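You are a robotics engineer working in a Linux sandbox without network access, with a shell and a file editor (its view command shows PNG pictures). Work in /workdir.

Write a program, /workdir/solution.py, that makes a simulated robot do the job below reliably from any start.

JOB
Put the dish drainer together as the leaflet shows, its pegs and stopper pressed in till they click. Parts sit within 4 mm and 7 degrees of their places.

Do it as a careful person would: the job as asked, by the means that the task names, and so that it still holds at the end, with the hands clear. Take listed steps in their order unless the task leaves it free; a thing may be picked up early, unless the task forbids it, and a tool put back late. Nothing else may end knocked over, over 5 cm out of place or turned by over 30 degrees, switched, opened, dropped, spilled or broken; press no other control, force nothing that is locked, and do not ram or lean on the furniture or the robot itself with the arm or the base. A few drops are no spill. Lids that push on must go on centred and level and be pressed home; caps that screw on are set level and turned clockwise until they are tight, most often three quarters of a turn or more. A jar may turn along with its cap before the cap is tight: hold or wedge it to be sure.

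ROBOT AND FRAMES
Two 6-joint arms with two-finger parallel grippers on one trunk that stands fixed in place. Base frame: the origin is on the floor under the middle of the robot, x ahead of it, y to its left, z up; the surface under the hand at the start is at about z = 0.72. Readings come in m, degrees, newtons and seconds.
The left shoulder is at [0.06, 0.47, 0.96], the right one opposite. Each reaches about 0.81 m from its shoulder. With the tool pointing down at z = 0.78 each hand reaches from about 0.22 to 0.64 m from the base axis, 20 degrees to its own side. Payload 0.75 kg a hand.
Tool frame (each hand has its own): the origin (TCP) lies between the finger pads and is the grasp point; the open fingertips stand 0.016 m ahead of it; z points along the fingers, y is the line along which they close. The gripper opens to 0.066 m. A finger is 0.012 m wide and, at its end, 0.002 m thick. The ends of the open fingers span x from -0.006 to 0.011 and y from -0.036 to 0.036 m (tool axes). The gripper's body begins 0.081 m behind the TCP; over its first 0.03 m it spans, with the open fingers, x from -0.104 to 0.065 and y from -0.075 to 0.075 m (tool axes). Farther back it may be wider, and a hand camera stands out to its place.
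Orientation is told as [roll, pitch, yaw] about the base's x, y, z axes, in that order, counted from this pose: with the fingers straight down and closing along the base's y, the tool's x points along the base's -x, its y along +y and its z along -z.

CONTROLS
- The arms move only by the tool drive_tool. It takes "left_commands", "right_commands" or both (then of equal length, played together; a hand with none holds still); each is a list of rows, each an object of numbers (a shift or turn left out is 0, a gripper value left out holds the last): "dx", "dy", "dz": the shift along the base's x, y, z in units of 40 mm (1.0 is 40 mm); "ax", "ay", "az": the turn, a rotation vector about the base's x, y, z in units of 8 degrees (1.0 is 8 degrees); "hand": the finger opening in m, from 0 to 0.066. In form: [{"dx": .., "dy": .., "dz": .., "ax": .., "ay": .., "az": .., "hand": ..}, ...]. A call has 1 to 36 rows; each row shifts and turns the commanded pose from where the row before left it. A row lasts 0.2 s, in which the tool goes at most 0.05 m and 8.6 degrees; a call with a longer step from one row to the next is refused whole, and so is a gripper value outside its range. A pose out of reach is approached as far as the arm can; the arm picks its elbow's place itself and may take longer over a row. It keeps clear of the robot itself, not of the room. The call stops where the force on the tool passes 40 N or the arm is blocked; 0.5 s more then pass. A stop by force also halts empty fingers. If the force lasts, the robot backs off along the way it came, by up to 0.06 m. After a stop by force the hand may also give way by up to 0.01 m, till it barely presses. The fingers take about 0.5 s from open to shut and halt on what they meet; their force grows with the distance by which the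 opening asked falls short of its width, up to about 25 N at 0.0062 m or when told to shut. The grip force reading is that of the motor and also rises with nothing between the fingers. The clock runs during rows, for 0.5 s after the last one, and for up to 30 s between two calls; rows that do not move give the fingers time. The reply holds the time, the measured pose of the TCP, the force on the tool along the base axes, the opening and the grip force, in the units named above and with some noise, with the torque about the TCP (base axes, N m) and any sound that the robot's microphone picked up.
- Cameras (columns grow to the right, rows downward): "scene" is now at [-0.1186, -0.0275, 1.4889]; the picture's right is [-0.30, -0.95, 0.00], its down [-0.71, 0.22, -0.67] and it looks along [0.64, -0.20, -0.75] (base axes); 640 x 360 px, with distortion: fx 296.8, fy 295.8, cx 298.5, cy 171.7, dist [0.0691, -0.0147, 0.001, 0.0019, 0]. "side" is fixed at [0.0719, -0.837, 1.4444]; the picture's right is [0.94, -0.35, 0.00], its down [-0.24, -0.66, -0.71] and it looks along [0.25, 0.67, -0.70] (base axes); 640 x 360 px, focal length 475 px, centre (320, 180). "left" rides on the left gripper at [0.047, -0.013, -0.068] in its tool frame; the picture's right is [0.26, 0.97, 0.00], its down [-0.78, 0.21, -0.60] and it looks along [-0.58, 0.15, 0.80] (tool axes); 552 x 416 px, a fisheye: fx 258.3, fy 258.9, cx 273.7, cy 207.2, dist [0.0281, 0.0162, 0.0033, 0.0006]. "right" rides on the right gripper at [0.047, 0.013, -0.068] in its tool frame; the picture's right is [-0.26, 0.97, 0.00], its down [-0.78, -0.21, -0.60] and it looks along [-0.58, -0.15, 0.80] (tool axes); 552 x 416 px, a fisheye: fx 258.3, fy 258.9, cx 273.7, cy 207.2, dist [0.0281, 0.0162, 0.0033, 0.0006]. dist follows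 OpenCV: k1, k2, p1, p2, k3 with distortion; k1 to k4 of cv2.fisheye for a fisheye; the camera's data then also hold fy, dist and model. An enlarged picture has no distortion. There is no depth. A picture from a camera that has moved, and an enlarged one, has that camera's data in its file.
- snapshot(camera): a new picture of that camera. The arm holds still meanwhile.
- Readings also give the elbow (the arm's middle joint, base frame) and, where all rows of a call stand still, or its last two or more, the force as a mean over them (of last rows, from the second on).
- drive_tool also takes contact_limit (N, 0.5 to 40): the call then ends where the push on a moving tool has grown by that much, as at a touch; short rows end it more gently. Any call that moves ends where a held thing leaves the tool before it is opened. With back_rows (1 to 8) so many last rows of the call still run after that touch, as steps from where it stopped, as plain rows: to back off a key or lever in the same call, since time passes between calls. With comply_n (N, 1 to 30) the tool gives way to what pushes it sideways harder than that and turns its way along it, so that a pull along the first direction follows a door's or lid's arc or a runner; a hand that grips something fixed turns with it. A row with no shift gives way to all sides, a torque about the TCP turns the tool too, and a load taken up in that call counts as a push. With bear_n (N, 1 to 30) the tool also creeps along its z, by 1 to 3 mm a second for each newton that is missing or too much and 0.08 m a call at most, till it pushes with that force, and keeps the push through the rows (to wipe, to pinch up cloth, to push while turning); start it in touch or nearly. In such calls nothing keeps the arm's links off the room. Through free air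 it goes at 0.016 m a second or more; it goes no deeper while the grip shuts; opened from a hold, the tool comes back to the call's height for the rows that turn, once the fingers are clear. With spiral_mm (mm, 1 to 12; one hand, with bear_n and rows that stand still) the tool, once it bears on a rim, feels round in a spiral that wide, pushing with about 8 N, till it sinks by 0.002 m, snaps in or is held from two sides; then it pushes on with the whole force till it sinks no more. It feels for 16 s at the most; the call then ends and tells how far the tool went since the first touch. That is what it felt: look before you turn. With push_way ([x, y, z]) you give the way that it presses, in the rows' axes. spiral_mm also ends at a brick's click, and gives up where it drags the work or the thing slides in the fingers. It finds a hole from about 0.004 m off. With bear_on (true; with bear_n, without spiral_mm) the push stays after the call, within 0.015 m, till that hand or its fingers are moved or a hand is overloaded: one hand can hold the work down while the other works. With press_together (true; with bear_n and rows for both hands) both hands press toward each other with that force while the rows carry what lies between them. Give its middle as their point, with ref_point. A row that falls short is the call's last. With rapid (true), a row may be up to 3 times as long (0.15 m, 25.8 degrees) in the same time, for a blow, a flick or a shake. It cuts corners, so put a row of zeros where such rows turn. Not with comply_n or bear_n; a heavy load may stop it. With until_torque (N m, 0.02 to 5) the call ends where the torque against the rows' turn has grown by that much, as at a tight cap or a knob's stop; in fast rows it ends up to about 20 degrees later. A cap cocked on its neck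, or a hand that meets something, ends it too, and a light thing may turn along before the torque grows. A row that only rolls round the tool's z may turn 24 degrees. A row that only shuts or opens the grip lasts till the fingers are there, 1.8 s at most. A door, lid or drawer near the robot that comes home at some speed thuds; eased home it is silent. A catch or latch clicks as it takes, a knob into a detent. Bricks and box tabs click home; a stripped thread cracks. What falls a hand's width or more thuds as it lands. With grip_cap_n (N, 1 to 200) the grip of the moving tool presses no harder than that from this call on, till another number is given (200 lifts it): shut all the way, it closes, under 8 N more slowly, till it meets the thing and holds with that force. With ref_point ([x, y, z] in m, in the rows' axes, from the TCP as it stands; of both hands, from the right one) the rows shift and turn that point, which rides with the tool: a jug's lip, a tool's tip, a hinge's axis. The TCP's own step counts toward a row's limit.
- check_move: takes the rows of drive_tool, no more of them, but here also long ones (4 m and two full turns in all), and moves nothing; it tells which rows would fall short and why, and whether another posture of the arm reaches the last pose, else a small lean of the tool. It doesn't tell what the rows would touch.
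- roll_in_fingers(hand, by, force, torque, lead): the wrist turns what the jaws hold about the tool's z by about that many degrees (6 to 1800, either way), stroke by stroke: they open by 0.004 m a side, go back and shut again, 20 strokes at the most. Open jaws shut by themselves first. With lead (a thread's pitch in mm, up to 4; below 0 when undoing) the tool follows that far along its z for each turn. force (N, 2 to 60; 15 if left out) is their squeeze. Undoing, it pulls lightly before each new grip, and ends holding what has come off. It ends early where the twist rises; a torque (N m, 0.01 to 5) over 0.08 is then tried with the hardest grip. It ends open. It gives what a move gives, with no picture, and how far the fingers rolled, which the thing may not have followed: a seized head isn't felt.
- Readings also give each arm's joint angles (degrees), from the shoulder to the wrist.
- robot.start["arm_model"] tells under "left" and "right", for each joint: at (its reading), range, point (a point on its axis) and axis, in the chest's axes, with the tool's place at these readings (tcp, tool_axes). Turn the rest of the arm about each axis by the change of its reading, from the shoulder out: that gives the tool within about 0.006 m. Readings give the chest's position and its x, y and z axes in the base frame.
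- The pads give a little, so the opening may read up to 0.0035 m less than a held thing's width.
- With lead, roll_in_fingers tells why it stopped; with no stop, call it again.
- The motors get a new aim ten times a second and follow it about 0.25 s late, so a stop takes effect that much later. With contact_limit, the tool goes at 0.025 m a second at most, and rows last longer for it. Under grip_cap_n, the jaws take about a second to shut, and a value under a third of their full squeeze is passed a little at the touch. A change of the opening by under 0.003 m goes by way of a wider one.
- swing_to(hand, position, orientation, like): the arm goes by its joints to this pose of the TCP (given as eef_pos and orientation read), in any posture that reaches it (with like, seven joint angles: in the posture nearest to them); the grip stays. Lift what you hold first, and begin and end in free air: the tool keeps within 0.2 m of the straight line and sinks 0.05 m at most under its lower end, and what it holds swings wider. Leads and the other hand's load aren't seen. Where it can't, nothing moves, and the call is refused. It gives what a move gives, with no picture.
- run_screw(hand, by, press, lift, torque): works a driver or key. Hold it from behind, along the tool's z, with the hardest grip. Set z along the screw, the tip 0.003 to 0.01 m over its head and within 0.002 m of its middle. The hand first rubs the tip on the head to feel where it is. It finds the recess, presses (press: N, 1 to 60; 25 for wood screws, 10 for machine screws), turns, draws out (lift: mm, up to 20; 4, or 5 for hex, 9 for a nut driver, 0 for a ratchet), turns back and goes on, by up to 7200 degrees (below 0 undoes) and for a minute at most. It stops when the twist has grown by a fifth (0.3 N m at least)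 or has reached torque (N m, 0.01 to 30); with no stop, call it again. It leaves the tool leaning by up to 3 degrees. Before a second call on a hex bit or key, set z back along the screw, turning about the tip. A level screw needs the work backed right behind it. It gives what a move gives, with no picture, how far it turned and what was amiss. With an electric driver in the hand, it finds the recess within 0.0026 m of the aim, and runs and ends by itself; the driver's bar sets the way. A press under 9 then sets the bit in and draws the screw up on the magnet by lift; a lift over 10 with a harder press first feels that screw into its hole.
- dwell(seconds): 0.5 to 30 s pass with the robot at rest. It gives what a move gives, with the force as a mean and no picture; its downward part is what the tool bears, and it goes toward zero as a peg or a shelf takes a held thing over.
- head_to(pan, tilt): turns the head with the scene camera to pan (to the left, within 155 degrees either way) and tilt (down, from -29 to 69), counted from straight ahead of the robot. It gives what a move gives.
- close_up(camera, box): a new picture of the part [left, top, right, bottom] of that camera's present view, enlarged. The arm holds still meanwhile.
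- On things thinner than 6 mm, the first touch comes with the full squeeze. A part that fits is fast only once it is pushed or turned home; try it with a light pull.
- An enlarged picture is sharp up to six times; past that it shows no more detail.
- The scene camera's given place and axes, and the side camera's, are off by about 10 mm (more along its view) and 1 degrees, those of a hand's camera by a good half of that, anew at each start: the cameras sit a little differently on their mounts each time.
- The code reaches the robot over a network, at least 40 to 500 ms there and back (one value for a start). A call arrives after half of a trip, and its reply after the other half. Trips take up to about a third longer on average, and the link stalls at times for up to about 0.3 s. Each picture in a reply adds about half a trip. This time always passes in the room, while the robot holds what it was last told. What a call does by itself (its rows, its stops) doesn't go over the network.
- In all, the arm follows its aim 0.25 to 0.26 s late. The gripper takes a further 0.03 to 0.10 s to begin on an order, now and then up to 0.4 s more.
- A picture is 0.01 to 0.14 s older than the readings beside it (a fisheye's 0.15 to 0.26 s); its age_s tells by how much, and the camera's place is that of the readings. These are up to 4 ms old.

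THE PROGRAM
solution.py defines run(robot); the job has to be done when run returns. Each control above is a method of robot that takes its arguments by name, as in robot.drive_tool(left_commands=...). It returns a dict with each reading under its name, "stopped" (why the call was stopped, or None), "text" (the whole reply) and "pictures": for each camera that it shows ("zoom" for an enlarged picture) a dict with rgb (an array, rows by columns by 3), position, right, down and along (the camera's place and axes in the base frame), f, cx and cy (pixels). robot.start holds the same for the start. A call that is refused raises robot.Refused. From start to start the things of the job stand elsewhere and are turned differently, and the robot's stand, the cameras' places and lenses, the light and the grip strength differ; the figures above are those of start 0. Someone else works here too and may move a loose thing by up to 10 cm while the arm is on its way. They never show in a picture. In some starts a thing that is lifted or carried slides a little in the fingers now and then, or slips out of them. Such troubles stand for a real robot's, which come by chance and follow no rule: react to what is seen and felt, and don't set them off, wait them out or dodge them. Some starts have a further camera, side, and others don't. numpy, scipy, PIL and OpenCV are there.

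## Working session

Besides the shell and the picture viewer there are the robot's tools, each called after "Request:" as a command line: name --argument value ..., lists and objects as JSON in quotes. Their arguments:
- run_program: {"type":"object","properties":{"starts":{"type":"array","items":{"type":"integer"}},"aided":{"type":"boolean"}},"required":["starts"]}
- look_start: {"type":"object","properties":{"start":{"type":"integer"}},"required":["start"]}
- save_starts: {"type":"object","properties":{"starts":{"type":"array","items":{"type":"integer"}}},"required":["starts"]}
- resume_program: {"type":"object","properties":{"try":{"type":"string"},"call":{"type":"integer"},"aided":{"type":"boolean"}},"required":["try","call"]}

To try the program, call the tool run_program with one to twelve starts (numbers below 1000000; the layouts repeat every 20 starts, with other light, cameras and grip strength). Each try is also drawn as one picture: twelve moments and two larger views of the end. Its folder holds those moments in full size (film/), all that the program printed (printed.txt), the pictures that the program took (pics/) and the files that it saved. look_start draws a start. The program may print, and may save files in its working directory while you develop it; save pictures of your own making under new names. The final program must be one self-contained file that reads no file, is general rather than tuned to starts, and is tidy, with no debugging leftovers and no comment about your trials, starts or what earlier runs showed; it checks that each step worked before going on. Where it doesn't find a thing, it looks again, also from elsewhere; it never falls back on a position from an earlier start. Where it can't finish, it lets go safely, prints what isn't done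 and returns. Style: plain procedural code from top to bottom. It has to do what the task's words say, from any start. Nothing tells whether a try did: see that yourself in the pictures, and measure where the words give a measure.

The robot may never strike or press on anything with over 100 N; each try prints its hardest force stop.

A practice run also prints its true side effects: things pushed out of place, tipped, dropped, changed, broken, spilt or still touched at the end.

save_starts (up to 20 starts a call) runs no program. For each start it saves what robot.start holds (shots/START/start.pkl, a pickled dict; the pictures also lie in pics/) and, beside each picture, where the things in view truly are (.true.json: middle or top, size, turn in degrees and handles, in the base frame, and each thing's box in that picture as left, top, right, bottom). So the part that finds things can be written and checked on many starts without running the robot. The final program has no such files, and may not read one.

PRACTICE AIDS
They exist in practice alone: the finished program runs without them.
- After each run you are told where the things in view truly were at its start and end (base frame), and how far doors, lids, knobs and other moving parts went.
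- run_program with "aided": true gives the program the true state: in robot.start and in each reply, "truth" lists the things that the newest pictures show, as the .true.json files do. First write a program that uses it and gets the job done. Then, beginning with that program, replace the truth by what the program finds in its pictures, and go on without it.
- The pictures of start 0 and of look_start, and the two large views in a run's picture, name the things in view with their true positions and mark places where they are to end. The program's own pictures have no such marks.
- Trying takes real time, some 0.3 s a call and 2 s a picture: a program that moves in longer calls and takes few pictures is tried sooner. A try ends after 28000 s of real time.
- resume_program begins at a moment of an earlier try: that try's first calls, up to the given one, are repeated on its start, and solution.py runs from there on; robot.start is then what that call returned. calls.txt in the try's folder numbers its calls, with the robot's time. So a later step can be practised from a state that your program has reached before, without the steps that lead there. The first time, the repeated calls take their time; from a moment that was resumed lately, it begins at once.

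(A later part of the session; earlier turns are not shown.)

Request:
run_program --starts '[400,401,402,403,407,408,409,410,412,416,418,419]'

```text
start 400: the program ran to its end; ended at 1086 s after 554 calls; force stops 0; side effects: none; picture: runs/026_start400/film.png
truly, at the start (base frame, m): bamboo rail middle [0.255, 0.155, 0.742], turned -96.0 degrees; bamboo rail middle [0.522, -0.369, 0.742], turned 4.0 degrees; plate hoop middle [0.352, 0.2, 0.779], turned -90.0 degrees; plate hoop middle [0.39, 0.2, 0.779], turned -90.0 degrees; plate hoop middle [0.428, 0.2, 0.779], turned -90.0 degrees; plate hoop middle [0.466, 0.2, 0.779], turned -90.0 degrees; plate hoop middle [0.504, 0.2, 0.779], turned -90.0 degrees; plate hoop middle [0.542, 0.2, 0.779], turned -90.0 degrees; cutlery cup middle [0.431, -0.511, 0.773], turned 48.0 degrees; cup divider middle [0.385, -0.325, 0.786], turned -90.0 degrees; glass peg middle [0.52, -0.425, 0.792], turned -90.0 degrees; glass peg middle [0.46, -0.425, 0.792], turned -90.0 degrees; glass peg middle [0.4, -0.425, 0.792], turned -90.0 degrees; drain stopper middle [0.32, -0.511, 0.734], turned -139.0 degrees; oak work board middle [0.395, -0.08, 0.735], turned -90.0 degrees; drainer base middle [0.435, -0.08, 0.742], turned -90.0 degrees
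truly, at the end (base frame, m): bamboo rail middle [0.457, -0.04, 0.747], turned -90.0 degrees; bamboo rail middle [0.357, -0.04, 0.747], turned -90.0 degrees; plate hoop middle [0.406, -0.126, 0.784], turned -180.0 degrees; plate hoop middle [0.407, -0.092, 0.784], turned -180.0 degrees; plate hoop middle [0.407, -0.021, 0.784], turned 0.0 degrees; plate hoop middle [0.407, -0.058, 0.784], turned 0.0 degrees; plate hoop middle [0.406, 0.012, 0.784], turned 0.0 degrees; plate hoop middle [0.407, 0.047, 0.784], turned 0.0 degrees; cutlery cup middle [0.472, -0.196, 0.782], turned 90.0 degrees; cup divider middle [0.472, -0.196, 0.795], turned -90.0 degrees; glass peg middle [0.513, -0.04, 0.797], turned -45.0 degrees; glass peg middle [0.513, 0.04, 0.798], turned -13.0 degrees; glass peg middle [0.513, -0.12, 0.797], turned -32.0 degrees; drain stopper middle [0.365, -0.196, 0.751], turned -109.0 degrees
[554 1079s] The dish drainer is put together.
[554 1079s] cpu 127

start 401: the program ran to its end; ended at 974 s after 567 calls; force stops 0; side effects: none; picture: runs/026_start401/film.png
truly, at the start (base frame, m): bamboo rail middle [0.32, 0.155, 0.742], turned -87.0 degrees; bamboo rail middle [0.32, -0.115, 0.742], turned -92.0 degrees; plate hoop middle [0.402, 0.3, 0.779], turned -90.0 degrees; plate hoop middle [0.44, 0.3, 0.779], turned -90.0 degrees; plate hoop middle [0.478, 0.3, 0.779], turned -90.0 degrees; plate hoop middle [0.516, 0.3, 0.779], turned -90.0 degrees; plate hoop middle [0.554, 0.3, 0.779], turned -90.0 degrees; plate hoop middle [0.592, 0.3, 0.779], turned -90.0 degrees; cutlery cup middle [0.518, -0.239, 0.777], turned -61.0 degrees; cup divider middle [0.435, -0.225, 0.786], turned -90.0 degrees; glass peg middle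 [0.57, -0.325, 0.792], turned -90.0 degrees; glass peg middle [0.51, -0.325, 0.792], turned -90.0 degrees; glass peg middle [0.45, -0.325, 0.792], turned -90.0 degrees; drain stopper middle [0.285, -0.345, 0.744], turned 24.0 degrees; oak work board middle [0.445, 0.02, 0.735], turned -90.0 degrees; drainer base middle [0.485, 0.02, 0.742], turned -90.0 degrees
truly, at the end (base frame, m): bamboo rail middle [0.407, 0.06, 0.747], turned -90.0 degrees; bamboo rail middle [0.507, 0.061, 0.747], turned -90.0 degrees; plate hoop middle [0.457, 0.043, 0.784], turned 1.0 degrees; plate hoop middle [0.456, 0.075, 0.784], turned 1.0 degrees; plate hoop middle [0.456, -0.025, 0.784], turned 1.0 degrees; plate hoop middle [0.457, 0.009, 0.784], turned 1.0 degrees; plate hoop middle [0.457, 0.11, 0.784], turned 1.0 degrees; plate hoop middle [0.457, 0.145, 0.784], turned 1.0 degrees; cutlery cup middle [0.522, -0.096, 0.782], turned -90.0 degrees; cup divider middle [0.522, -0.096, 0.795], turned -90.0 degrees; glass peg middle [0.563, 0.06, 0.797], turned -85.0 degrees; glass peg middle [0.563, 0.14, 0.797], turned -29.0 degrees; glass peg middle [0.563, -0.02, 0.798], turned -119.0 degrees; drain stopper middle [0.415, -0.096, 0.751], turned 24.0 degrees
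[567 970s] The dish drainer is put together.
[567 970s] cpu 140

start 402: the program ran to its end; ended at 1296 s after 749 calls; force stops 0; side effects: none; picture: runs/026_start402/film.png
truly, at the start (base frame, m): bamboo rail middle [0.37, 0.105, 0.742], turned -87.0 degrees; bamboo rail middle [0.37, -0.165, 0.742], turned -92.0 degrees; plate hoop middle [0.452, 0.25, 0.779], turned -90.0 degrees; plate hoop middle [0.49, 0.25, 0.779], turned -90.0 degrees; plate hoop middle [0.528, 0.25, 0.779], turned -90.0 degrees; plate hoop middle [0.566, 0.25, 0.779], turned -90.0 degrees; plate hoop middle [0.604, 0.25, 0.779], turned -90.0 degrees; plate hoop middle [0.642, 0.25, 0.779], turned -90.0 degrees; cutlery cup middle [0.418, -0.363, 0.777], turned -149.0 degrees; cup divider middle [0.485, -0.275, 0.786], turned -90.0 degrees; glass peg middle [0.62, -0.375, 0.792], turned -90.0 degrees; glass peg middle [0.56, -0.375, 0.792], turned -90.0 degrees; glass peg middle [0.5, -0.375, 0.792], turned -90.0 degrees; drain stopper middle [0.675, -0.336, 0.736], turned -41.0 degrees; oak work board middle [0.495, -0.03, 0.735], turned -90.0 degrees; drainer base middle [0.535, -0.03, 0.742], turned -90.0 degrees
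truly, at the end (base frame, m): bamboo rail middle [0.457, 0.01, 0.747], turned -90.0 degrees; bamboo rail middle [0.557, 0.011, 0.747], turned -90.0 degrees; plate hoop middle [0.508, -0.076, 0.784], turned -180.0 degrees; plate hoop middle [0.508, -0.009, 0.784], turned 0.0 degrees; plate hoop middle [0.507, -0.041, 0.784], turned 0.0 degrees; plate hoop middle [0.507, 0.025, 0.784], turned -180.0 degrees; plate hoop middle [0.507, 0.061, 0.784], turned -180.0 degrees; plate hoop middle [0.508, 0.095, 0.784], turned -180.0 degrees; cutlery cup middle [0.571, -0.146, 0.782], turned -90.0 degrees; cup divider middle [0.571, -0.147, 0.795], turned 90.0 degrees; glass peg middle [0.613, -0.069, 0.797], turned -27.0 degrees; glass peg middle [0.613, 0.091, 0.797], turned 12.0 degrees; glass peg middle [0.613, 0.011, 0.797], turned -105.0 degrees; drain stopper middle [0.465, -0.145, 0.751], turned -41.0 degrees
[655 1123s] Trouble: the right arm cannot reach there
[749 1293s] The dish drainer is put together.
[749 1293s] cpu 216

start 403: the program ran to its end; ended at 1287 s after 668 calls; force stops 0; side effects: none; picture: runs/026_start403/film.png
truly, at the start (base frame, m): bamboo rail middle [0.301, 0.187, 0.732], turned 90.0 degrees; bamboo rail middle [0.397, -0.328, 0.741], turned 118.0 degrees; plate hoop middle [0.452, 0.35, 0.779], turned -90.0 degrees; plate hoop middle [0.49, 0.35, 0.779], turned -90.0 degrees; plate hoop middle [0.528, 0.35, 0.779], turned -90.0 degrees; plate hoop middle [0.566, 0.35, 0.779], turned -90.0 degrees; plate hoop middle [0.604, 0.35, 0.779], turned -90.0 degrees; plate hoop middle [0.642, 0.35, 0.779], turned -90.0 degrees; cutlery cup middle [0.632, -0.371, 0.773], turned 48.0 degrees; cup divider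 middle [0.485, -0.175, 0.786], turned -90.0 degrees; glass peg middle [0.62, -0.275, 0.792], turned -90.0 degrees; glass peg middle [0.56, -0.275, 0.792], turned -90.0 degrees; glass peg middle [0.5, -0.275, 0.792], turned -90.0 degrees; drain stopper middle [0.524, -0.229, 0.744], turned -12.0 degrees; oak work board middle [0.495, 0.07, 0.735], turned -90.0 degrees; drainer base middle [0.535, 0.07, 0.742], turned -90.0 degrees
truly, at the end (base frame, m): bamboo rail middle [0.457, 0.11, 0.747], turned 90.0 degrees; bamboo rail middle [0.557, 0.11, 0.747], turned -90.0 degrees; plate hoop middle [0.507, 0.091, 0.784], turned 0.0 degrees; plate hoop middle [0.506, 0.125, 0.784], turned 0.0 degrees; plate hoop middle [0.507, 0.027, 0.784], turned 0.0 degrees; plate hoop middle [0.507, 0.059, 0.784], turned 1.0 degrees; plate hoop middle [0.507, 0.158, 0.784], turned 0.0 degrees; plate hoop middle [0.507, 0.197, 0.784], turned -180.0 degrees; cutlery cup middle [0.571, -0.046, 0.782], turned 90.0 degrees; cup divider middle [0.572, -0.046, 0.795], turned -90.0 degrees; glass peg middle [0.614, 0.031, 0.797], turned -14.0 degrees; glass peg middle [0.613, 0.19, 0.797], turned 15.0 degrees; glass peg middle [0.613, 0.11, 0.797], turned -78.0 degrees; drain stopper middle [0.465, -0.046, 0.751], turned 169.0 degrees
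[529 1027s] Trouble: the cup 1 is not where it was
[668 1282s] The dish drainer is put together.
[668 1282s] cpu 200

start 407: the program ran to its end; ended at 1231 s after 670 calls; force stops 0; side effects: none; picture: runs/026_start407/film.png
truly, at the start (base frame, m): bamboo rail middle [0.32, 0.055, 0.742], turned -87.0 degrees; bamboo rail middle [0.266, -0.241, 0.739], turned -101.0 degrees; plate hoop middle [0.402, 0.2, 0.779], turned -90.0 degrees; plate hoop middle [0.44, 0.2, 0.779], turned -90.0 degrees; plate hoop middle [0.478, 0.2, 0.779], turned -90.0 degrees; plate hoop middle [0.516, 0.2, 0.779], turned -90.0 degrees; plate hoop middle [0.554, 0.2, 0.779], turned -90.0 degrees; plate hoop middle [0.592, 0.2, 0.779], turned -90.0 degrees; cutlery cup middle [0.379, -0.453, 0.777], turned -155.0 degrees; cup divider middle [0.435, -0.325, 0.786], turned -90.0 degrees; glass peg middle [0.57, -0.425, 0.792], turned -90.0 degrees; glass peg middle [0.51, -0.425, 0.792], turned -90.0 degrees; glass peg middle [0.45, -0.425, 0.792], turned -90.0 degrees; drain stopper middle [0.245, -0.438, 0.732], turned -59.0 degrees; drainer base middle [0.485, -0.08, 0.742], turned -90.0 degrees; oak work board middle [0.445, -0.08, 0.735], turned -90.0 degrees
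truly, at the end (base frame, m): bamboo rail middle [0.407, -0.04, 0.747], turned -90.0 degrees; bamboo rail middle [0.507, -0.04, 0.747], turned 90.0 degrees; plate hoop middle [0.457, -0.126, 0.784], turned 180.0 degrees; plate hoop middle [0.457, -0.089, 0.784], turned 180.0 degrees; plate hoop middle [0.456, -0.026, 0.784], turned 0.0 degrees; plate hoop middle [0.457, -0.057, 0.784], turned 0.0 degrees; plate hoop middle [0.457, 0.009, 0.784], turned 180.0 degrees; plate hoop middle [0.457, 0.045, 0.784], turned -180.0 degrees; cutlery cup middle [0.522, -0.196, 0.782], turned -90.0 degrees; cup divider middle [0.522, -0.196, 0.795], turned -90.0 degrees; glass peg middle [0.563, -0.04, 0.797], turned -93.0 degrees; glass peg middle [0.563, 0.04, 0.797], turned -91.0 degrees; glass peg middle [0.563, -0.12, 0.798], turned -73.0 degrees; drain stopper middle [0.415, -0.196, 0.751], turned 180.0 degrees
[37 86s] Trouble: the right hand's camera does not make out its fingers and the tray
[48 108s] Trouble: the right hand's camera does not make out its fingers and the tray
[446 826s] Trouble: the hoop 2 does not sit well
[670 1227s] The dish drainer is put together.
[670 1227s] cpu 218

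start 408: the program ran to its end; ended at 1256 s after 589 calls; force stops 0; side effects: none; picture: runs/026_start408/film.png
truly, at the start (base frame, m): bamboo rail middle [0.318, -0.06, 0.742], turned 81.0 degrees; bamboo rail middle [0.392, -0.421, 0.732], turned -9.0 degrees; plate hoop middle [0.402, 0.3, 0.779], turned -90.0 degrees; plate hoop middle [0.44, 0.3, 0.779], turned -90.0 degrees; plate hoop middle [0.478, 0.3, 0.779], turned -90.0 degrees; plate hoop middle [0.516, 0.3, 0.779], turned -90.0 degrees; plate hoop middle [0.554, 0.3, 0.779], turned -90.0 degrees; plate hoop middle [0.592, 0.3, 0.779], turned -90.0 degrees; cutlery cup middle [0.339, -0.319, 0.777], turned 92.0 degrees; cup divider middle [0.435, -0.225, 0.786], turned -90.0 degrees; glass peg middle [0.57, -0.325, 0.792], turned -90.0 degrees; glass peg middle [0.51, -0.325, 0.792], turned -90.0 degrees; glass peg middle [0.45, -0.325, 0.792], turned -90.0 degrees; drain stopper middle [0.556, -0.383, 0.737], turned -5.0 degrees; oak work board middle [0.445, 0.02, 0.735], turned -90.0 degrees; drainer base middle [0.485, 0.02, 0.742], turned -90.0 degrees
truly, at the end (base frame, m): bamboo rail middle [0.407, 0.06, 0.747], turned 90.0 degrees; bamboo rail middle [0.507, 0.06, 0.747], turned -90.0 degrees; plate hoop middle [0.457, 0.043, 0.784], turned 0.0 degrees; plate hoop middle [0.457, 0.074, 0.784], turned 0.0 degrees; plate hoop middle [0.458, 0.111, 0.784], turned 0.0 degrees; plate hoop middle [0.458, -0.025, 0.784], turned 0.0 degrees; plate hoop middle [0.457, 0.011, 0.784], turned 0.0 degrees; plate hoop middle [0.457, 0.144, 0.784], turned 0.0 degrees; cutlery cup middle [0.522, -0.096, 0.782], turned 90.0 degrees; cup divider middle [0.522, -0.095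, 0.795], turned -90.0 degrees; glass peg middle [0.564, -0.02, 0.797], turned -31.0 degrees; glass peg middle [0.563, 0.14, 0.798], turned -61.0 degrees; glass peg middle [0.563, 0.06, 0.797], turned -149.0 degrees; drain stopper middle [0.415, -0.096, 0.751], turned 81.0 degrees
[589 1248s] The dish drainer is put together.
[589 1248s] cpu 142

start 409: the program ran to its end; ended at 1219 s after 692 calls; force stops 0; side effects: none; picture: runs/026_start409/film.png
truly, at the start (base frame, m): bamboo rail middle [0.306, 0.162, 0.742], turned -114.0 degrees; bamboo rail middle [0.269, -0.087, 0.74], turned -102.0 degrees; plate hoop middle [0.402, 0.3, 0.779], turned -90.0 degrees; plate hoop middle [0.44, 0.3, 0.779], turned -90.0 degrees; plate hoop middle [0.478, 0.3, 0.779], turned -90.0 degrees; plate hoop middle [0.516, 0.3, 0.779], turned -90.0 degrees; plate hoop middle [0.554, 0.3, 0.779], turned -90.0 degrees; plate hoop middle [0.592, 0.3, 0.779], turned -90.0 degrees; cutlery cup middle [0.545, -0.215, 0.777], turned -90.0 degrees; cup divider middle [0.435, -0.225, 0.786], turned -90.0 degrees; glass peg middle [0.57, -0.325, 0.792], turned -90.0 degrees; glass peg middle [0.51, -0.325, 0.792], turned -90.0 degrees; glass peg middle [0.45, -0.325, 0.792], turned -90.0 degrees; drain stopper middle [0.355, -0.353, 0.744], turned -158.0 degrees; drainer base middle [0.485, 0.02, 0.742], turned -90.0 degrees; oak work board middle [0.445, 0.02, 0.735], turned -90.0 degrees
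truly, at the end (base frame, m): bamboo rail middle [0.407, 0.06, 0.747], turned -90.0 degrees; bamboo rail middle [0.507, 0.06, 0.747], turned -90.0 degrees; plate hoop middle [0.457, 0.012, 0.784], turned -180.0 degrees; plate hoop middle [0.456, 0.077, 0.784], turned 1.0 degrees; plate hoop middle [0.456, 0.111, 0.784], turned 1.0 degrees; plate hoop middle [0.456, -0.025, 0.784], turned 0.0 degrees; plate hoop middle [0.457, 0.043, 0.784], turned 0.0 degrees; plate hoop middle [0.457, 0.144, 0.784], turned 0.0 degrees; cutlery cup middle [0.522, -0.096, 0.782], turned -90.0 degrees; cup divider middle [0.522, -0.096, 0.795], turned -90.0 degrees; glass peg middle [0.563, 0.06, 0.797], turned -86.0 degrees; glass peg middle [0.563, 0.14, 0.797], turned -88.0 degrees; glass peg middle [0.563, -0.02, 0.797], turned -132.0 degrees; drain stopper middle [0.415, -0.096, 0.751], turned -127.0 degrees
[188 317s] Trouble: the left arm cannot reach there
[692 1215s] The dish drainer is put together.
[692 1215s] cpu 224

start 410: the program ran to its end; ended at 1093 s after 639 calls; force stops 0; side effects: none; picture: runs/026_start410/film.png
truly, at the start (base frame, m): bamboo rail middle [0.344, 0.1, 0.742], turned 65.0 degrees; bamboo rail middle [0.342, -0.195, 0.742], turned 91.0 degrees; plate hoop middle [0.452, 0.3, 0.779], turned -90.0 degrees; plate hoop middle [0.49, 0.3, 0.779], turned -90.0 degrees; plate hoop middle [0.528, 0.3, 0.779], turned -90.0 degrees; plate hoop middle [0.566, 0.3, 0.779], turned -90.0 degrees; plate hoop middle [0.604, 0.3, 0.779], turned -90.0 degrees; plate hoop middle [0.642, 0.3, 0.779], turned -90.0 degrees; cutlery cup middle [0.523, -0.404, 0.773], turned 72.0 degrees; cup divider middle [0.485, -0.225,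 0.786], turned -90.0 degrees; glass peg middle [0.62, -0.325, 0.792], turned -90.0 degrees; glass peg middle [0.56, -0.325, 0.792], turned -90.0 degrees; glass peg middle [0.5, -0.325, 0.792], turned -90.0 degrees; drain stopper middle [0.296, -0.337, 0.732], turned -108.0 degrees; oak work board middle [0.495, 0.02, 0.735], turned -90.0 degrees; drainer base middle [0.535, 0.02, 0.742], turned -90.0 degrees
truly, at the end (base frame, m): bamboo rail middle [0.458, 0.06, 0.747], turned 90.0 degrees; bamboo rail middle [0.558, 0.06, 0.747], turned 90.0 degrees; plate hoop middle [0.508, 0.043, 0.784], turned 0.0 degrees; plate hoop middle [0.508, 0.009, 0.784], turned 0.0 degrees; plate hoop middle [0.507, -0.024, 0.784], turned 0.0 degrees; plate hoop middle [0.508, 0.077, 0.784], turned 0.0 degrees; plate hoop middle [0.507, 0.111, 0.784], turned 0.0 degrees; plate hoop middle [0.508, 0.145, 0.784], turned 180.0 degrees; cutlery cup middle [0.572, -0.096, 0.782], turned 90.0 degrees; cup divider middle [0.573, -0.095, 0.795], turned 90.0 degrees; glass peg middle [0.614, -0.019, 0.797], turned -34.0 degrees; glass peg middle [0.613, 0.14, 0.797], turned -5.0 degrees; glass peg middle [0.614, 0.06, 0.797], turned 28.0 degrees; drain stopper middle [0.466, -0.096, 0.751], turned -10.0 degrees
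[639 1090s] The dish drainer is put together.
[639 1090s] cpu 209

start 412: the program ran to its end; ended at 1362 s after 708 calls; force stops 0; side effects: none; picture: runs/026_start412/film.png
truly, at the start (base frame, m): bamboo rail middle [0.383, 0.138, 0.742], turned -99.0 degrees; bamboo rail middle [0.396, -0.268, 0.742], turned 78.0 degrees; plate hoop middle [0.502, 0.3, 0.779], turned -90.0 degrees; plate hoop middle [0.54, 0.3, 0.779], turned -90.0 degrees; plate hoop middle [0.578, 0.3, 0.779], turned -90.0 degrees; plate hoop middle [0.616, 0.3, 0.779], turned -90.0 degrees; plate hoop middle [0.654, 0.3, 0.779], turned -90.0 degrees; plate hoop middle [0.692, 0.3, 0.779], turned -90.0 degrees; cutlery cup middle [0.768, -0.284, 0.767], turned 43.0 degrees; cup divider middle [0.535, -0.225, 0.786], turned -90.0 degrees; glass peg middle [0.67, -0.325, 0.792], turned -90.0 degrees; glass peg middle [0.61, -0.325, 0.792], turned -90.0 degrees; glass peg middle [0.55, -0.325, 0.792], turned -90.0 degrees; drain stopper middle [0.695, -0.391, 0.736], turned 105.0 degrees; oak work board middle [0.545, 0.02, 0.735], turned -90.0 degrees; drainer base middle [0.585, 0.02, 0.742], turned -90.0 degrees
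truly, at the end (base frame, m): bamboo rail middle [0.468, 0.071, 0.747], turned 91.0 degrees; bamboo rail middle [0.568, 0.073, 0.747], turned -89.0 degrees; plate hoop middle [0.519, 0.021, 0.784], turned 1.0 degrees; plate hoop middle [0.52, -0.013, 0.784], turned 2.0 degrees; plate hoop middle [0.517, 0.086, 0.784], turned 1.0 degrees; plate hoop middle [0.519, 0.054, 0.784], turned -179.0 degrees; plate hoop middle [0.517, 0.122, 0.784], turned -179.0 degrees; plate hoop middle [0.516, 0.156, 0.784], turned -179.0 degrees; cutlery cup middle [0.587, -0.083, 0.782], turned 91.0 degrees; cup divider middle [0.586, -0.083, 0.795], turned -88.0 degrees; glass peg middle [0.626, -0.006, 0.797], turned -80.0 degrees; glass peg middle [0.622, 0.154, 0.797], turned 29.0 degrees; glass peg middle [0.624, 0.074, 0.797], turned 30.0 degrees; drain stopper middle [0.48, -0.085, 0.751], turned 153.0 degrees
[708 1358s] The dish drainer is put together.
[708 1358s] cpu 241

start 416: the program ran to its end; ended at 1029 s after 563 calls; force stops 0; side effects: none; picture: runs/026_start416/film.png
truly, at the start (base frame, m): bamboo rail middle [0.244, 0.279, 0.742], turned 91.0 degrees; bamboo rail middle [0.27, -0.065, 0.742], turned -92.0 degrees; plate hoop middle [0.352, 0.35, 0.779], turned -90.0 degrees; plate hoop middle [0.39, 0.35, 0.779], turned -90.0 degrees; plate hoop middle [0.428, 0.35, 0.779], turned -90.0 degrees; plate hoop middle [0.466, 0.35, 0.779], turned -90.0 degrees; plate hoop middle [0.504, 0.35, 0.779], turned -90.0 degrees; plate hoop middle [0.542, 0.35, 0.779], turned -90.0 degrees; cutlery cup middle [0.421, -0.369, 0.772], turned -65.0 degrees; cup divider middle [0.385, -0.175, 0.786], turned -90.0 degrees; glass peg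 middle [0.52, -0.275, 0.792], turned -90.0 degrees; glass peg middle [0.46, -0.275, 0.792], turned -90.0 degrees; glass peg middle [0.4, -0.275, 0.792], turned -90.0 degrees; drain stopper middle [0.29, -0.333, 0.737], turned 95.0 degrees; oak work board middle [0.395, 0.07, 0.735], turned -90.0 degrees; drainer base middle [0.435, 0.07, 0.742], turned -90.0 degrees
truly, at the end (base frame, m): bamboo rail middle [0.457, 0.11, 0.747], turned 90.0 degrees; bamboo rail middle [0.357, 0.11, 0.747], turned -90.0 degrees; plate hoop middle [0.407, 0.025, 0.784], turned 0.0 degrees; plate hoop middle [0.407, 0.058, 0.784], turned 0.0 degrees; plate hoop middle [0.407, 0.09, 0.784], turned 0.0 degrees; plate hoop middle [0.408, 0.125, 0.784], turned 0.0 degrees; plate hoop middle [0.408, 0.161, 0.784], turned 0.0 degrees; plate hoop middle [0.407, 0.194, 0.784], turned 0.0 degrees; cutlery cup middle [0.472, -0.045, 0.782], turned -90.0 degrees; cup divider middle [0.472, -0.045, 0.795], turned -90.0 degrees; glass peg middle [0.513, 0.11, 0.797], turned -107.0 degrees; glass peg middle [0.513, 0.19, 0.797], turned 159.0 degrees; glass peg middle [0.513, 0.03, 0.797], turned -121.0 degrees; drain stopper middle [0.365, -0.046, 0.751], turned -138.0 degrees
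[563 1024s] The dish drainer is put together.
[563 1024s] cpu 144

start 418: the program ran to its end; ended at 1123 s after 625 calls; force stops 0; side effects: none; picture: runs/026_start418/film.png
truly, at the start (base frame, m): bamboo rail middle [0.331, 0.317, 0.742], turned -82.0 degrees; bamboo rail middle [0.32, -0.065, 0.742], turned -92.0 degrees; plate hoop middle [0.402, 0.35, 0.779], turned -90.0 degrees; plate hoop middle [0.44, 0.35, 0.779], turned -90.0 degrees; plate hoop middle [0.478, 0.35, 0.779], turned -90.0 degrees; plate hoop middle [0.516, 0.35, 0.779], turned -90.0 degrees; plate hoop middle [0.554, 0.35, 0.779], turned -90.0 degrees; plate hoop middle [0.592, 0.35, 0.779], turned -90.0 degrees; cutlery cup middle [0.389, -0.368, 0.773], turned 127.0 degrees; cup divider middle [0.435, -0.175, 0.786], turned -90.0 degrees; glass peg middle [0.57, -0.275, 0.792], turned -90.0 degrees; glass peg middle [0.51, -0.275, 0.792], turned -90.0 degrees; glass peg middle [0.45, -0.275, 0.792], turned -90.0 degrees; drain stopper middle [0.266, -0.027, 0.736], turned 29.0 degrees; oak work board middle [0.445, 0.07, 0.735], turned -90.0 degrees; drainer base middle [0.485, 0.07, 0.742], turned -90.0 degrees
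truly, at the end (base frame, m): bamboo rail middle [0.407, 0.11, 0.747], turned -90.0 degrees; bamboo rail middle [0.507, 0.11, 0.747], turned -90.0 degrees; plate hoop middle [0.458, 0.06, 0.784], turned 0.0 degrees; plate hoop middle [0.457, 0.091, 0.784], turned 0.0 degrees; plate hoop middle [0.458, 0.127, 0.784], turned 0.0 degrees; plate hoop middle [0.457, 0.023, 0.784], turned 0.0 degrees; plate hoop middle [0.458, 0.16, 0.784], turned 0.0 degrees; plate hoop middle [0.457, 0.194, 0.784], turned 0.0 degrees; cutlery cup middle [0.522, -0.046, 0.782], turned -90.0 degrees; cup divider middle [0.523, -0.046, 0.795], turned -90.0 degrees; glass peg middle [0.563, 0.11, 0.797], turned 3.0 degrees; glass peg middle [0.563, 0.191, 0.797], turned -88.0 degrees; glass peg middle [0.564, 0.031, 0.797], turned -34.0 degrees; drain stopper middle [0.415, -0.046, 0.751], turned 110.0 degrees
[60 124s] Trouble: the stopper 1 has slipped in the left hand
[71 146s] Trouble: the stopper 1 has slipped in the left hand
[625 1119s] The dish drainer is put together.
[625 1119s] cpu 189

start 419: the program ran to its end; ended at 1014 s after 569 calls; force stops 0; side effects: none; picture: runs/026_start419/film.png
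truly, at the start (base frame, m): bamboo rail middle [0.241, 0.33, 0.742], turned -91.0 degrees; bamboo rail middle [0.258, -0.126, 0.742], turned 108.0 degrees; plate hoop middle [0.352, 0.35, 0.779], turned -90.0 degrees; plate hoop middle [0.39, 0.35, 0.779], turned -90.0 degrees; plate hoop middle [0.428, 0.35, 0.779], turned -90.0 degrees; plate hoop middle [0.466, 0.35, 0.779], turned -90.0 degrees; plate hoop middle [0.504, 0.35, 0.779], turned -90.0 degrees; plate hoop middle [0.542, 0.35, 0.779], turned -90.0 degrees; cutlery cup middle [0.597, -0.302, 0.767], turned 161.0 degrees; cup divider middle [0.385, -0.175, 0.786], turned -90.0 degrees; glass peg middle [0.52, -0.275, 0.792], turned -90.0 degrees; glass peg middle [0.46, -0.275, 0.792], turned -90.0 degrees; glass peg middle [0.4, -0.275, 0.792], turned -90.0 degrees; drain stopper middle [0.445, -0.156, 0.744], turned 128.0 degrees; oak work board middle [0.395, 0.07, 0.735], turned -90.0 degrees; drainer base middle [0.435, 0.07, 0.742], turned -90.0 degrees
truly, at the end (base frame, m): bamboo rail middle [0.457, 0.11, 0.747], turned -90.0 degrees; bamboo rail middle [0.357, 0.11, 0.747], turned 90.0 degrees; plate hoop middle [0.407, 0.026, 0.784], turned 0.0 degrees; plate hoop middle [0.407, 0.061, 0.784], turned 0.0 degrees; plate hoop middle [0.407, 0.093, 0.784], turned 0.0 degrees; plate hoop middle [0.407, 0.125, 0.784], turned 0.0 degrees; plate hoop middle [0.407, 0.161, 0.784], turned 0.0 degrees; plate hoop middle [0.407, 0.195, 0.784], turned 0.0 degrees; cutlery cup middle [0.472, -0.046, 0.782], turned 90.0 degrees; cup divider middle [0.472, -0.046, 0.795], turned -90.0 degrees; glass peg middle [0.513, 0.11, 0.797], turned -16.0 degrees; glass peg middle [0.513, 0.03, 0.798],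 turned -103.0 degrees; glass peg middle [0.513, 0.19, 0.797], turned -31.0 degrees; drain stopper middle [0.365, -0.046, 0.751], turned 23.0 degrees
[569 1009s] The dish drainer is put together.
[569 1009s] cpu 143
```

View /workdir/runs/026_start412/film.png

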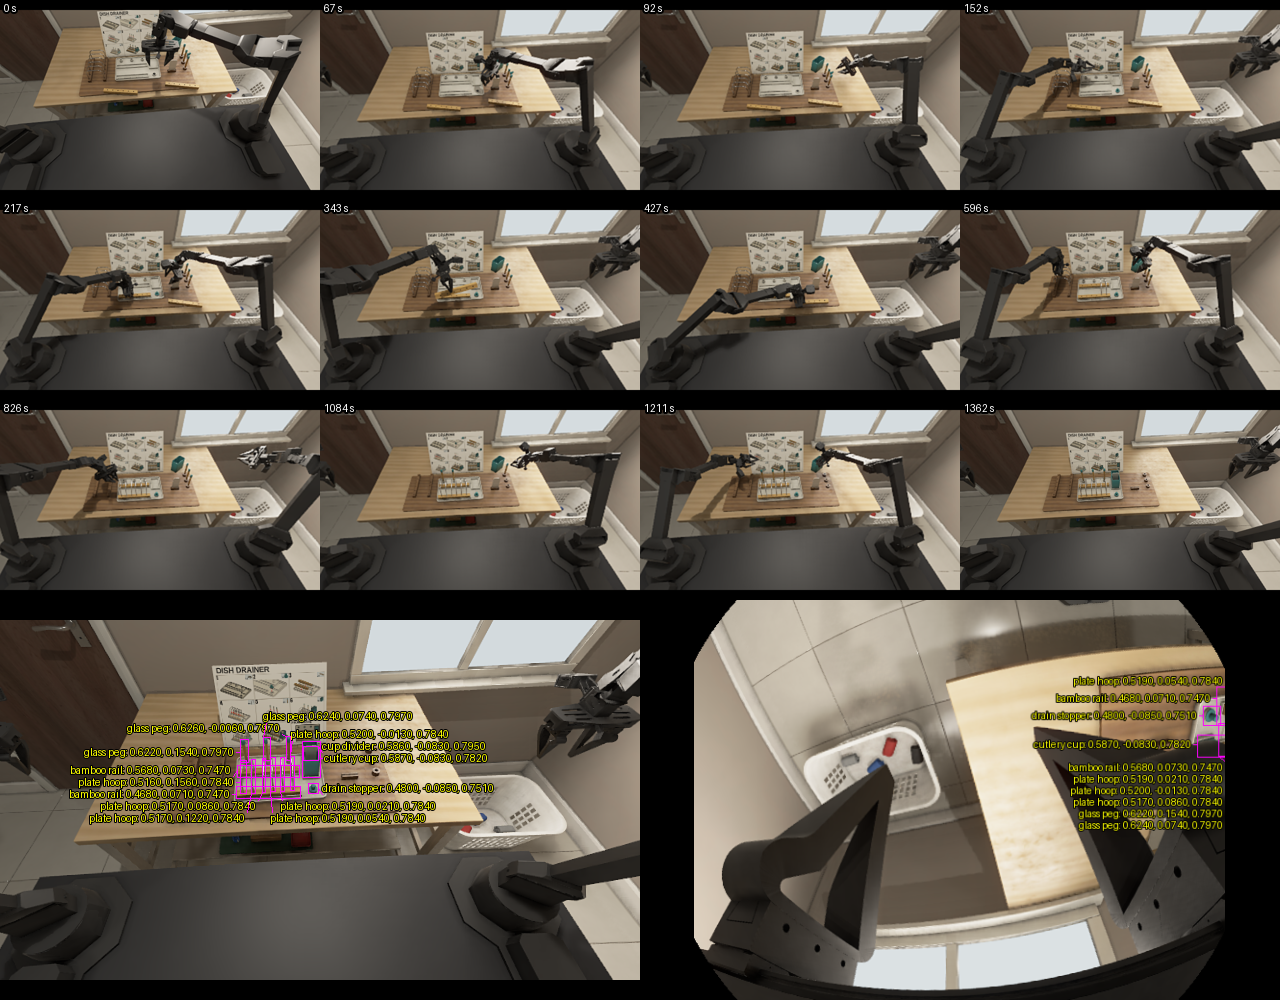

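```bash
cd /workdir; ls runs/026_start412; for s in 402 409; do grep -n -B14 -A6 "PRINT Trouble" runs/026_start$s/out.txt | cut -c1-200; echo; done
```

```text
calls.txt
film
film.png
log.pkl
looks
out.txt
pics
printed.txt
solution.py
487-[640 1097s] L173 r:rail1=47/56 r:rail2=133/146 r:hoop3=108/154 s:rail1=186/202 s:rail2=160/180 s:hoop3=93/120 l:rail1=56/70 l:rail2=50/72 l:hoop3=150/223 odd 1.3 l0.3mm/0.03 r0.2mm/0.06  1.3s
488-[640 1097s] held [ 0.6  3.2 30.   0.6  3.6 30.3] tilt [-0.2 -0.9]
489-[641 1102s] PECK [-1.4 -2.8 16.  -1.4 -2.8 15.9] tilt [0.1 0.1]
490-[642 1106s] peck [ 2.1  2.2 30.4  2.1  2.4 30.8] tilt [-0.2 -0.4]
491-[645 1106s] L174 r:rail1=39/46 r:rail2=136/144 r:hoop3=122/152 s:rail1=187/202 s:rail2=163/180 s:hoop3=90/117 l:rail1=54/67 l:rail2=54/70 l:hoop3=150/222 odd 1.5 l0.1mm/0.02 r0.1mm/0.02  1.2s
492-[645 1106s] held [ 3.8  5.3 29.8  3.8  5.6 31.9] tilt [-1.2 -2.4]
493-[646 1111s] PECK [ 1.5  0.6 29.   1.5  0.6 30.2] tilt [-0.7 -0.6]
494-[647 1114s] peck [ 0.3 -2.3 26.   0.3 -2.4 25.7] tilt [0.2 0.4]
495-[650 1114s] L175 r:rail1=64/67 r:rail2=106/117 r:hoop3=111/156 s:rail1=185/197 s:rail2=155/177 s:hoop3=94/125 l:rail1=57/67 l:rail2=49/70 l:hoop3=151/222 odd 1.5 l0.0mm/0.02 r0.3mm/0.11  1.3s
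496-[650 1114s] held [ 0.1  0.5 26.7  0.1  0.4 26. ] tilt [ 0.4 -1.3]
497-[651 1120s] PECK [ 0.3  2.8 29.   0.2  2.8 30.2] tilt [-0.7 -0.6]
498-[652 1123s] peck [ 0.2  2.5 30.6  0.2  2.7 30.8] tilt [-0.1 -0.2]
499-[655 1123s] L176 r:rail1=62/70 r:rail2=121/130 r:hoop3=127/160 s:rail1=186/202 s:rail2=162/180 s:hoop3=94/122 l:rail1=54/69 l:rail2=52/71 l:hoop3=156/222 odd 1.1 l0.1mm/0.00 r0.6mm/0.11  1.2s
500-[655 1123s] held [ 0.7  3.3 30.4  0.7  3.6 31.4] tilt [-0.5 -1. ]
501:[655 1123s] PRINT Trouble: the right arm cannot reach there
502-[655 1123s] RECOVER
503-[657 1132s] ===== ('hoop', 0)
504-[657 1132s] HANDOVER right 41.0 [50.  0. 20.]
505-[662 1148s] L177 r:hoop3=106/162 s:hoop3=163/217 odd 3.3 r4.5mm/0.88  0.4s
506-[662 1148s] held 
507-[666 1154s] L178 l:hoop3=119/142 r:hoop3=100/157 odd 1.4 l1.6mm/0.40 r1.5mm/0.44  0.3s

123-[173 290s] L53 l:rail1=272/277 l:rail2=224/236 l:hoop6=108/137 s:rail1=236/245 s:rail2=209/223 s:hoop6=85/106 r:rail1=220/223 r:rail2=144/146 r:hoop6=151/245 odd 1.7 l0.6mm/0.13 r0.1mm/0.01  2.1s
124-[173 290s] held [ 0.6 -3.7 32.6  0.6 -3.8 33.1] tilt [-0.3  0.7]
125-[174 296s] PECK [-1.8  3.9 17.4 -1.8  3.9 17.2] tilt [ 0.1 -0.1]
126-[175 299s] peck [ 2.  -3.  31.1  2.  -2.9 31.8] tilt [-0.4  0.3]
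127-[178 299s] L54 l:rail1=263/278 l:rail2=232/238 l:hoop6=82/109 s:rail1=235/245 s:rail2=211/225 s:hoop6=90/108 r:rail1=215/221 r:rail2=136/140 r:hoop6=154/245 odd 2.4 l0.3mm/0.07 r0.1mm/0.01  0.9s
128-[178 299s] held [ 4.  -9.  30.3  4.  -8.6 32.6] tilt [-1.4  3.6]
129-[179 305s] PECK [-2.1  4.6 11.4 -2.1  4.8 11. ] tilt [ 0.2 -0.4]
130-[180 308s] peck [ 1.3 -2.9 29.7  1.3 -3.1 30. ] tilt [-0.2  0.4]
131-[183 308s] L55 l:rail1=294/309 l:rail2=216/223 l:hoop6=57/94 s:rail1=236/245 s:rail2=215/228 s:hoop6=87/109 r:rail1=218/222 r:rail2=136/137 r:hoop6=151/245 odd 2.3 l0.2mm/0.03 r0.1mm/0.01  1.6s
132-[183 308s] held [ 3.3 -9.4 29.3  3.3 -9.  31.5] tilt [-1.3  4.1]
133-[184 314s] PECK [ 2.8 -3.5 27.8  2.8 -3.4 29.1] tilt [-0.8  1.1]
134-[185 317s] peck [-0.9  1.2 16.1 -0.9  1.  15.4] tilt [ 0.4 -0.8]
135-[188 317s] L56 l:rail1=294/314 l:rail2=181/188 l:hoop6=55/87 s:rail1=226/240 s:rail2=187/201 s:hoop6=68/105 r:rail1=215/219 r:rail2=118/121 r:hoop6=138/230 odd 1.6 l1.0mm/0.12 r0.1mm/0.00  1.7s
136-[188 317s] held [-0.5  0.6 16.7 -0.5  0.1 16.4] tilt [ 0.2 -0.3]
137:[188 317s] PRINT Trouble: the left arm cannot reach there
138-[188 317s] RECOVER
139-[191 331s] ===== ('hoop', 0)
140-[191 331s] HANDOVER left 41.0 [50.  0. 55.]
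141-[195 341s] L57 l:hoop6=73/73 s:hoop6=189/249 odd 2.3 l5.6mm/0.99  0.2s
142-[195 341s] held 
143-[199 348s] L58 r:hoop6=140/187 l:hoop6=72/74 odd 1.0 l1.0mm/0.16 r2.0mm/0.40  0.3s
```

```bash
cd /workdir && sed -n '108,124p;140,185p' runs/026_start409/out.txt | cut -c1-210; echo; grep -n "=====\|INSERT\|PICK\|HANDOVER\|PUTDOWN\|SEATED\|PRINT\|CHECK\|BRING" runs/026_start402/out.txt | tail -32 | cut -c1-200
```

```text
[154 259s] peck [-0.26 -0.06 -2.08]
[155 259s] L49 l:hoop6=158/189 odd 0.6 l0.8mm/0.10  0.2s
[156 261s] fingers left 0 -> 3.5
[158 264s] L50 l:hoop6=129/139 odd 0.2 l0.1mm/0.04  0.2s
[158 264s] held 
[158 264s] ===== ('hoop', 0)
[158 264s] INSERT left hoop 6 z [ 0.18 -0.34 -0.92] q [-48.  50.  57. -10.  52. -50.]
[164 275s] L51 l:rail1=205/217 l:rail2=212/216 l:hoop6=121/138 s:rail1=238/246 s:rail2=222/230 s:hoop6=87/109 r:rail1=223/227 r:rail2=151/151 r:hoop6=152/246 odd 3.6 l0.9mm/0.38 r0.1mm/0.01  2.3s
[164 275s] held [ 2.  -6.4 36.8  2.  -6.2 38.5] tilt [-1.   2.8]
[164 275s] slant [ 0.07 -0.44  1.  ]
[165 281s] peck [ 0.8 -4.7 33.2  0.8 -5.  33.7] tilt [-0.3  0.6]
[168 281s] L52 l:rail1=262/272 l:rail2=210/236 l:hoop6=109/137 s:rail1=236/245 s:rail2=213/227 s:hoop6=87/107 r:rail1=221/225 r:rail2=147/147 r:hoop6=159/245 odd 1.7 l0.4mm/0.20 r0.2mm/0.02  1.0s
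[168 281s] held [ 0.7 -4.6 33.7  0.7 -5.  34. ] tilt [-0.2  0.6]
[169 286s] PECK [ 1.8 -3.1 28.8  1.8 -3.  29.9] tilt [-0.6  1.1]
[170 290s] peck [ 0.8 -3.1 32.8  0.8 -3.2 33.4] tilt [-0.3  0.5]
[173 290s] L53 l:rail1=272/277 l:rail2=224/236 l:hoop6=108/137 s:rail1=236/245 s:rail2=209/223 s:hoop6=85/106 r:rail1=220/223 r:rail2=144/146 r:hoop6=151/245 odd 1.7 l0.6mm/0.13 r0.1mm/0.01  2.1s
[173 290s] held [ 0.6 -3.7 32.6  0.6 -3.8 33.1] tilt [-0.3  0.7]
[191 331s] HANDOVER left 41.0 [50.  0. 55.]
[195 341s] L57 l:hoop6=73/73 s:hoop6=189/249 odd 2.3 l5.6mm/0.99  0.2s
[195 341s] held 
[199 348s] L58 r:hoop6=140/187 l:hoop6=72/74 odd 1.0 l1.0mm/0.16 r2.0mm/0.40  0.3s
[201 350s] L59 r:hoop6=105/162 odd 0.5 r0.5mm/0.08  0.2s
[202 354s] peck [-0.06  0.09  0.96]
[203 354s] L60 r:hoop6=105/148 odd 1.7 r1.3mm/0.35  0.2s
[204 358s] peck [1.33 0.56 0.32]
[205 358s] L61 r:hoop6=93/149 odd 0.5 r0.1mm/0.08  0.2s
[206 359s] fingers right 0 -> 3.2
[207 361s] fingers left 21 -> 20.8
[209 364s] L62 r:hoop6=98/143 odd 0.5 r0.0mm/0.00  0.2s
[209 364s] held 
[209 364s] ===== ('hoop', 0)
[209 364s] HANDOVER right 5.6 [ 0.  0. 95.]
[215 377s] L63 r:hoop6=93/143 s:hoop6=169/251 odd 1.3 r3.4mm/0.38  0.3s
[215 377s] held 
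[219 384s] L64 l:hoop6=189/202 r:hoop6=95/143 odd 1.6 l1.9mm/0.24 r0.7mm/0.13  0.4s
[221 386s] L65 l:hoop6=171/217 odd 0.5 l0.7mm/0.06  0.2s
[222 390s] peck [ 0.6  -1.04 -0.61]
[223 390s] L66 l:hoop6=150/202 odd 0.7 l0.6mm/0.05  0.2s
[224 392s] fingers left 0 -> 3.3
[225 393s] fingers right 17 -> 17.5
[227 396s] L67 l:hoop6=116/135 odd 1.2 l0.1mm/0.02  0.1s
[227 396s] held 
[227 396s] ===== ('hoop', 0)
[227 396s] INSERT left hoop 6 z [ 0.3  -0.17 -0.94] q [-52.  53.  50.   6.  59. -61.]
[234 410s] L68 l:rail1=189/199 l:rail2=223/231 l:hoop6=123/135 s:rail1=238/245 s:rail2=187/197 s:hoop6=61/85 r:rail1=218/221 r:rail2=185/186 r:hoop6=189/234 odd 2.1 l1.0mm/0.11 r1.5mm/0.31  0.7s
[234 410s] held [-4.5  0.3 42.8 -4.6  0.3 38.3] tilt [ 2.5 -0.1]
[234 410s] slant [ 0.24 -0.28  1.  ]
[235 414s] peck [ 1.1 -1.2 25.9  1.1 -1.1 25.8] tilt [0.1 0. ]
[238 414s] L69 l:rail1=92/113 l:rail2=219/227 l:hoop6=110/134 s:rail1=231/241 s:rail2=166/172 s:hoop6=72/81 r:rail1=215/218 r:rail2=148/150 r:hoop6=194/233 odd 1.6 l0.1mm/0.04 r0.2mm/0.03  0.7s
[238 414s] held [ 1.  -0.6 26.   1.  -0.4 25.5] tilt [ 0.3 -0.1]
[239 420s] PECK [-1.3  1.6 17.7 -1.3  1.3 17.8] tilt [-0. -0.]
[240 422s] push 1.0 [-1.9  1.3 11.7 -2.   1.4 11.1] tilt [ 0.3 -0.2] [-8.5, 13.3, 0.2]
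[241 424s] push 1.0 [-0.8 -2.2 -0.5 -0.8 -2.5 -0.7] tilt [0.1 0.3] [7.3, -10.5, 9.8]
[242 426s] push 3.0 [-0.6 -1.7 -0.7 -0.6 -1.7 -0.7] tilt [-0.   0.3] [4.9, -5.2, 9.0]
[246 427s] L70 l:rail1=95/119 l:rail2=202/209 l:hoop6=86/96 s:rail1=224/239 s:rail2=10/14 s:hoop6=53/56 r:rail1=200/204 r:rail2=126/127 r:hoop6=147/184 odd 1.5 l0.3mm/0.11 r0.0mm/0.01  1.0s
[246 427s] held [-0.2 -0.4 -0.6 -0.2 -0.7 -0.2] tilt [-0.2 -0.4]
[247 430s] fingers left 21 -> 20.2
[251 433s] L71 l:rail1=117/127 l:rail2=221/227 l:hoop6=139/192 s:rail1=226/240 s:rail2=131/137 s:hoop6=68/74 r:rail1=200/216 r:rail2=179/180 r:hoop6=172/220 odd 1.7 l0.2mm/0.08 r0.1mm/0.01  0.8s
[251 433s] SEATED hoop 6 [-0.1 -0.7 -1.4 -0.1 -0.5 -0.2] tilt [-0.7  0.3] tray [ 0.3 -0. ] 0.0
[251 433s] ===== ('hoop', 1)
[252 433s] L72 s:cup1=263/350 odd 0.7   0.1s
[252 433s] PICK left hoop 3 [ 0.  0. 95.] z [ 0.16  0.18 -0.97] at [-84.02 280.62  -0.09] axis [ 0.01 -0.01  1.  ]
[256 440s] L73 l:hoop5=129/166 l:hoop4=91/134 l:hoop3=120/181 s:hoop5=65/106 s:hoop4=50/63 s:hoop3=129/154 odd 2.0 l2.0mm/0.14  1.4s

361:[478 810s] ===== ('peg', 0)
363:[479 810s] PICK right peg 1 [  0.   0. 112.] z [ 0.56 -0.32 -0.77] at [  84.71 -345.08   -0.12] axis [-0. -0.  1.]
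371:[490 829s] ===== ('peg', 0)
372:[490 829s] INSERT right peg 1 z [ 0.56  0.32 -0.77] q [34. 51. 57. -1. 35.  8.]
390:[513 878s] SEATED peg 1 [-0.  0.  0.] tilt [0. 0.] tray [-0.1  0.2] -0.1
391:[513 878s] ===== ('cup', 0)
393:[514 878s] PICK right cup 1 [ 0.  0. 76.] z [ 0.11 -0.15 -0.98] at [-116.72 -333.1     0.56] axis [-0.02  0.    1.  ]
401:[525 894s] ===== ('cup', 0)
402:[525 894s] INSERT right cup 1 z [ 0.18  0.   -0.98] q [31. 57. 42.  2. 74. 30.]
418:[548 931s] SEATED cup 1 [-0.1 -0.5  0.  -0.1 -0.4  0.7] tilt [-0.4  0.1] tray [-0.1  0.2] -0.1
419:[548 931s] ===== ('divider', 0)
420:[548 931s] PICK right divider 1 [ 0. 12. 99.] z [ 0.02 -0.35 -0.94] at [ -50.83 -244.82    1.38] axis [-0.01  0.    1.  ]
428:[559 949s] ===== ('divider', 0)
429:[559 949s] INSERT right divider 1 z [ 0.01  0.34 -0.94] q [ 22.  52.  49.  27.  73. 105.]
448:[586 998s] SEATED divider 1 [-1.3 -0.6  1.3 -1.1 -0.6  1.3] tilt [0.2 0.1] tray [0.1 0. ] -0.0
449:[586 998s] CHECK
458:[600 1028s] BRING right
460:[603 1036s] ===== ('hoop', 0)
461:[603 1036s] PICK right hoop 3 [ 0.  0. 95.] z [ 0.17  0.05 -0.98] at [-29.57 -42.54   4.31] axis [ 0.   -0.05  1.  ]
469:[614 1055s] ===== ('hoop', 0)
470:[614 1055s] INSERT right hoop 3 z [ 0.18  0.   -0.98] q [41. 54. 45.  0. 75. 40.]
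501:[655 1123s] PRINT Trouble: the right arm cannot reach there
503:[657 1132s] ===== ('hoop', 0)
504:[657 1132s] HANDOVER right 41.0 [50.  0. 20.]
519:[678 1173s] ===== ('hoop', 0)
520:[678 1173s] HANDOVER left 5.3 [ 0.  0. 95.]
531:[697 1212s] ===== ('hoop', 0)
532:[697 1212s] INSERT right hoop 3 z [ 0.19  0.16 -0.97] q [38. 47. 59.  8. 61. 37.]
559:[737 1278s] SEATED hoop 3 [ 1.1 -0.1  0.7  1.1 -0.1 -0.2] tilt [-0.5 -1. ] tray [ 0.1 -0.1] 0.0
560:[737 1278s] CHECK
569:[749 1293s] PRINT The dish drainer is put together.
570:[749 1293s] PRINT cpu 216
```

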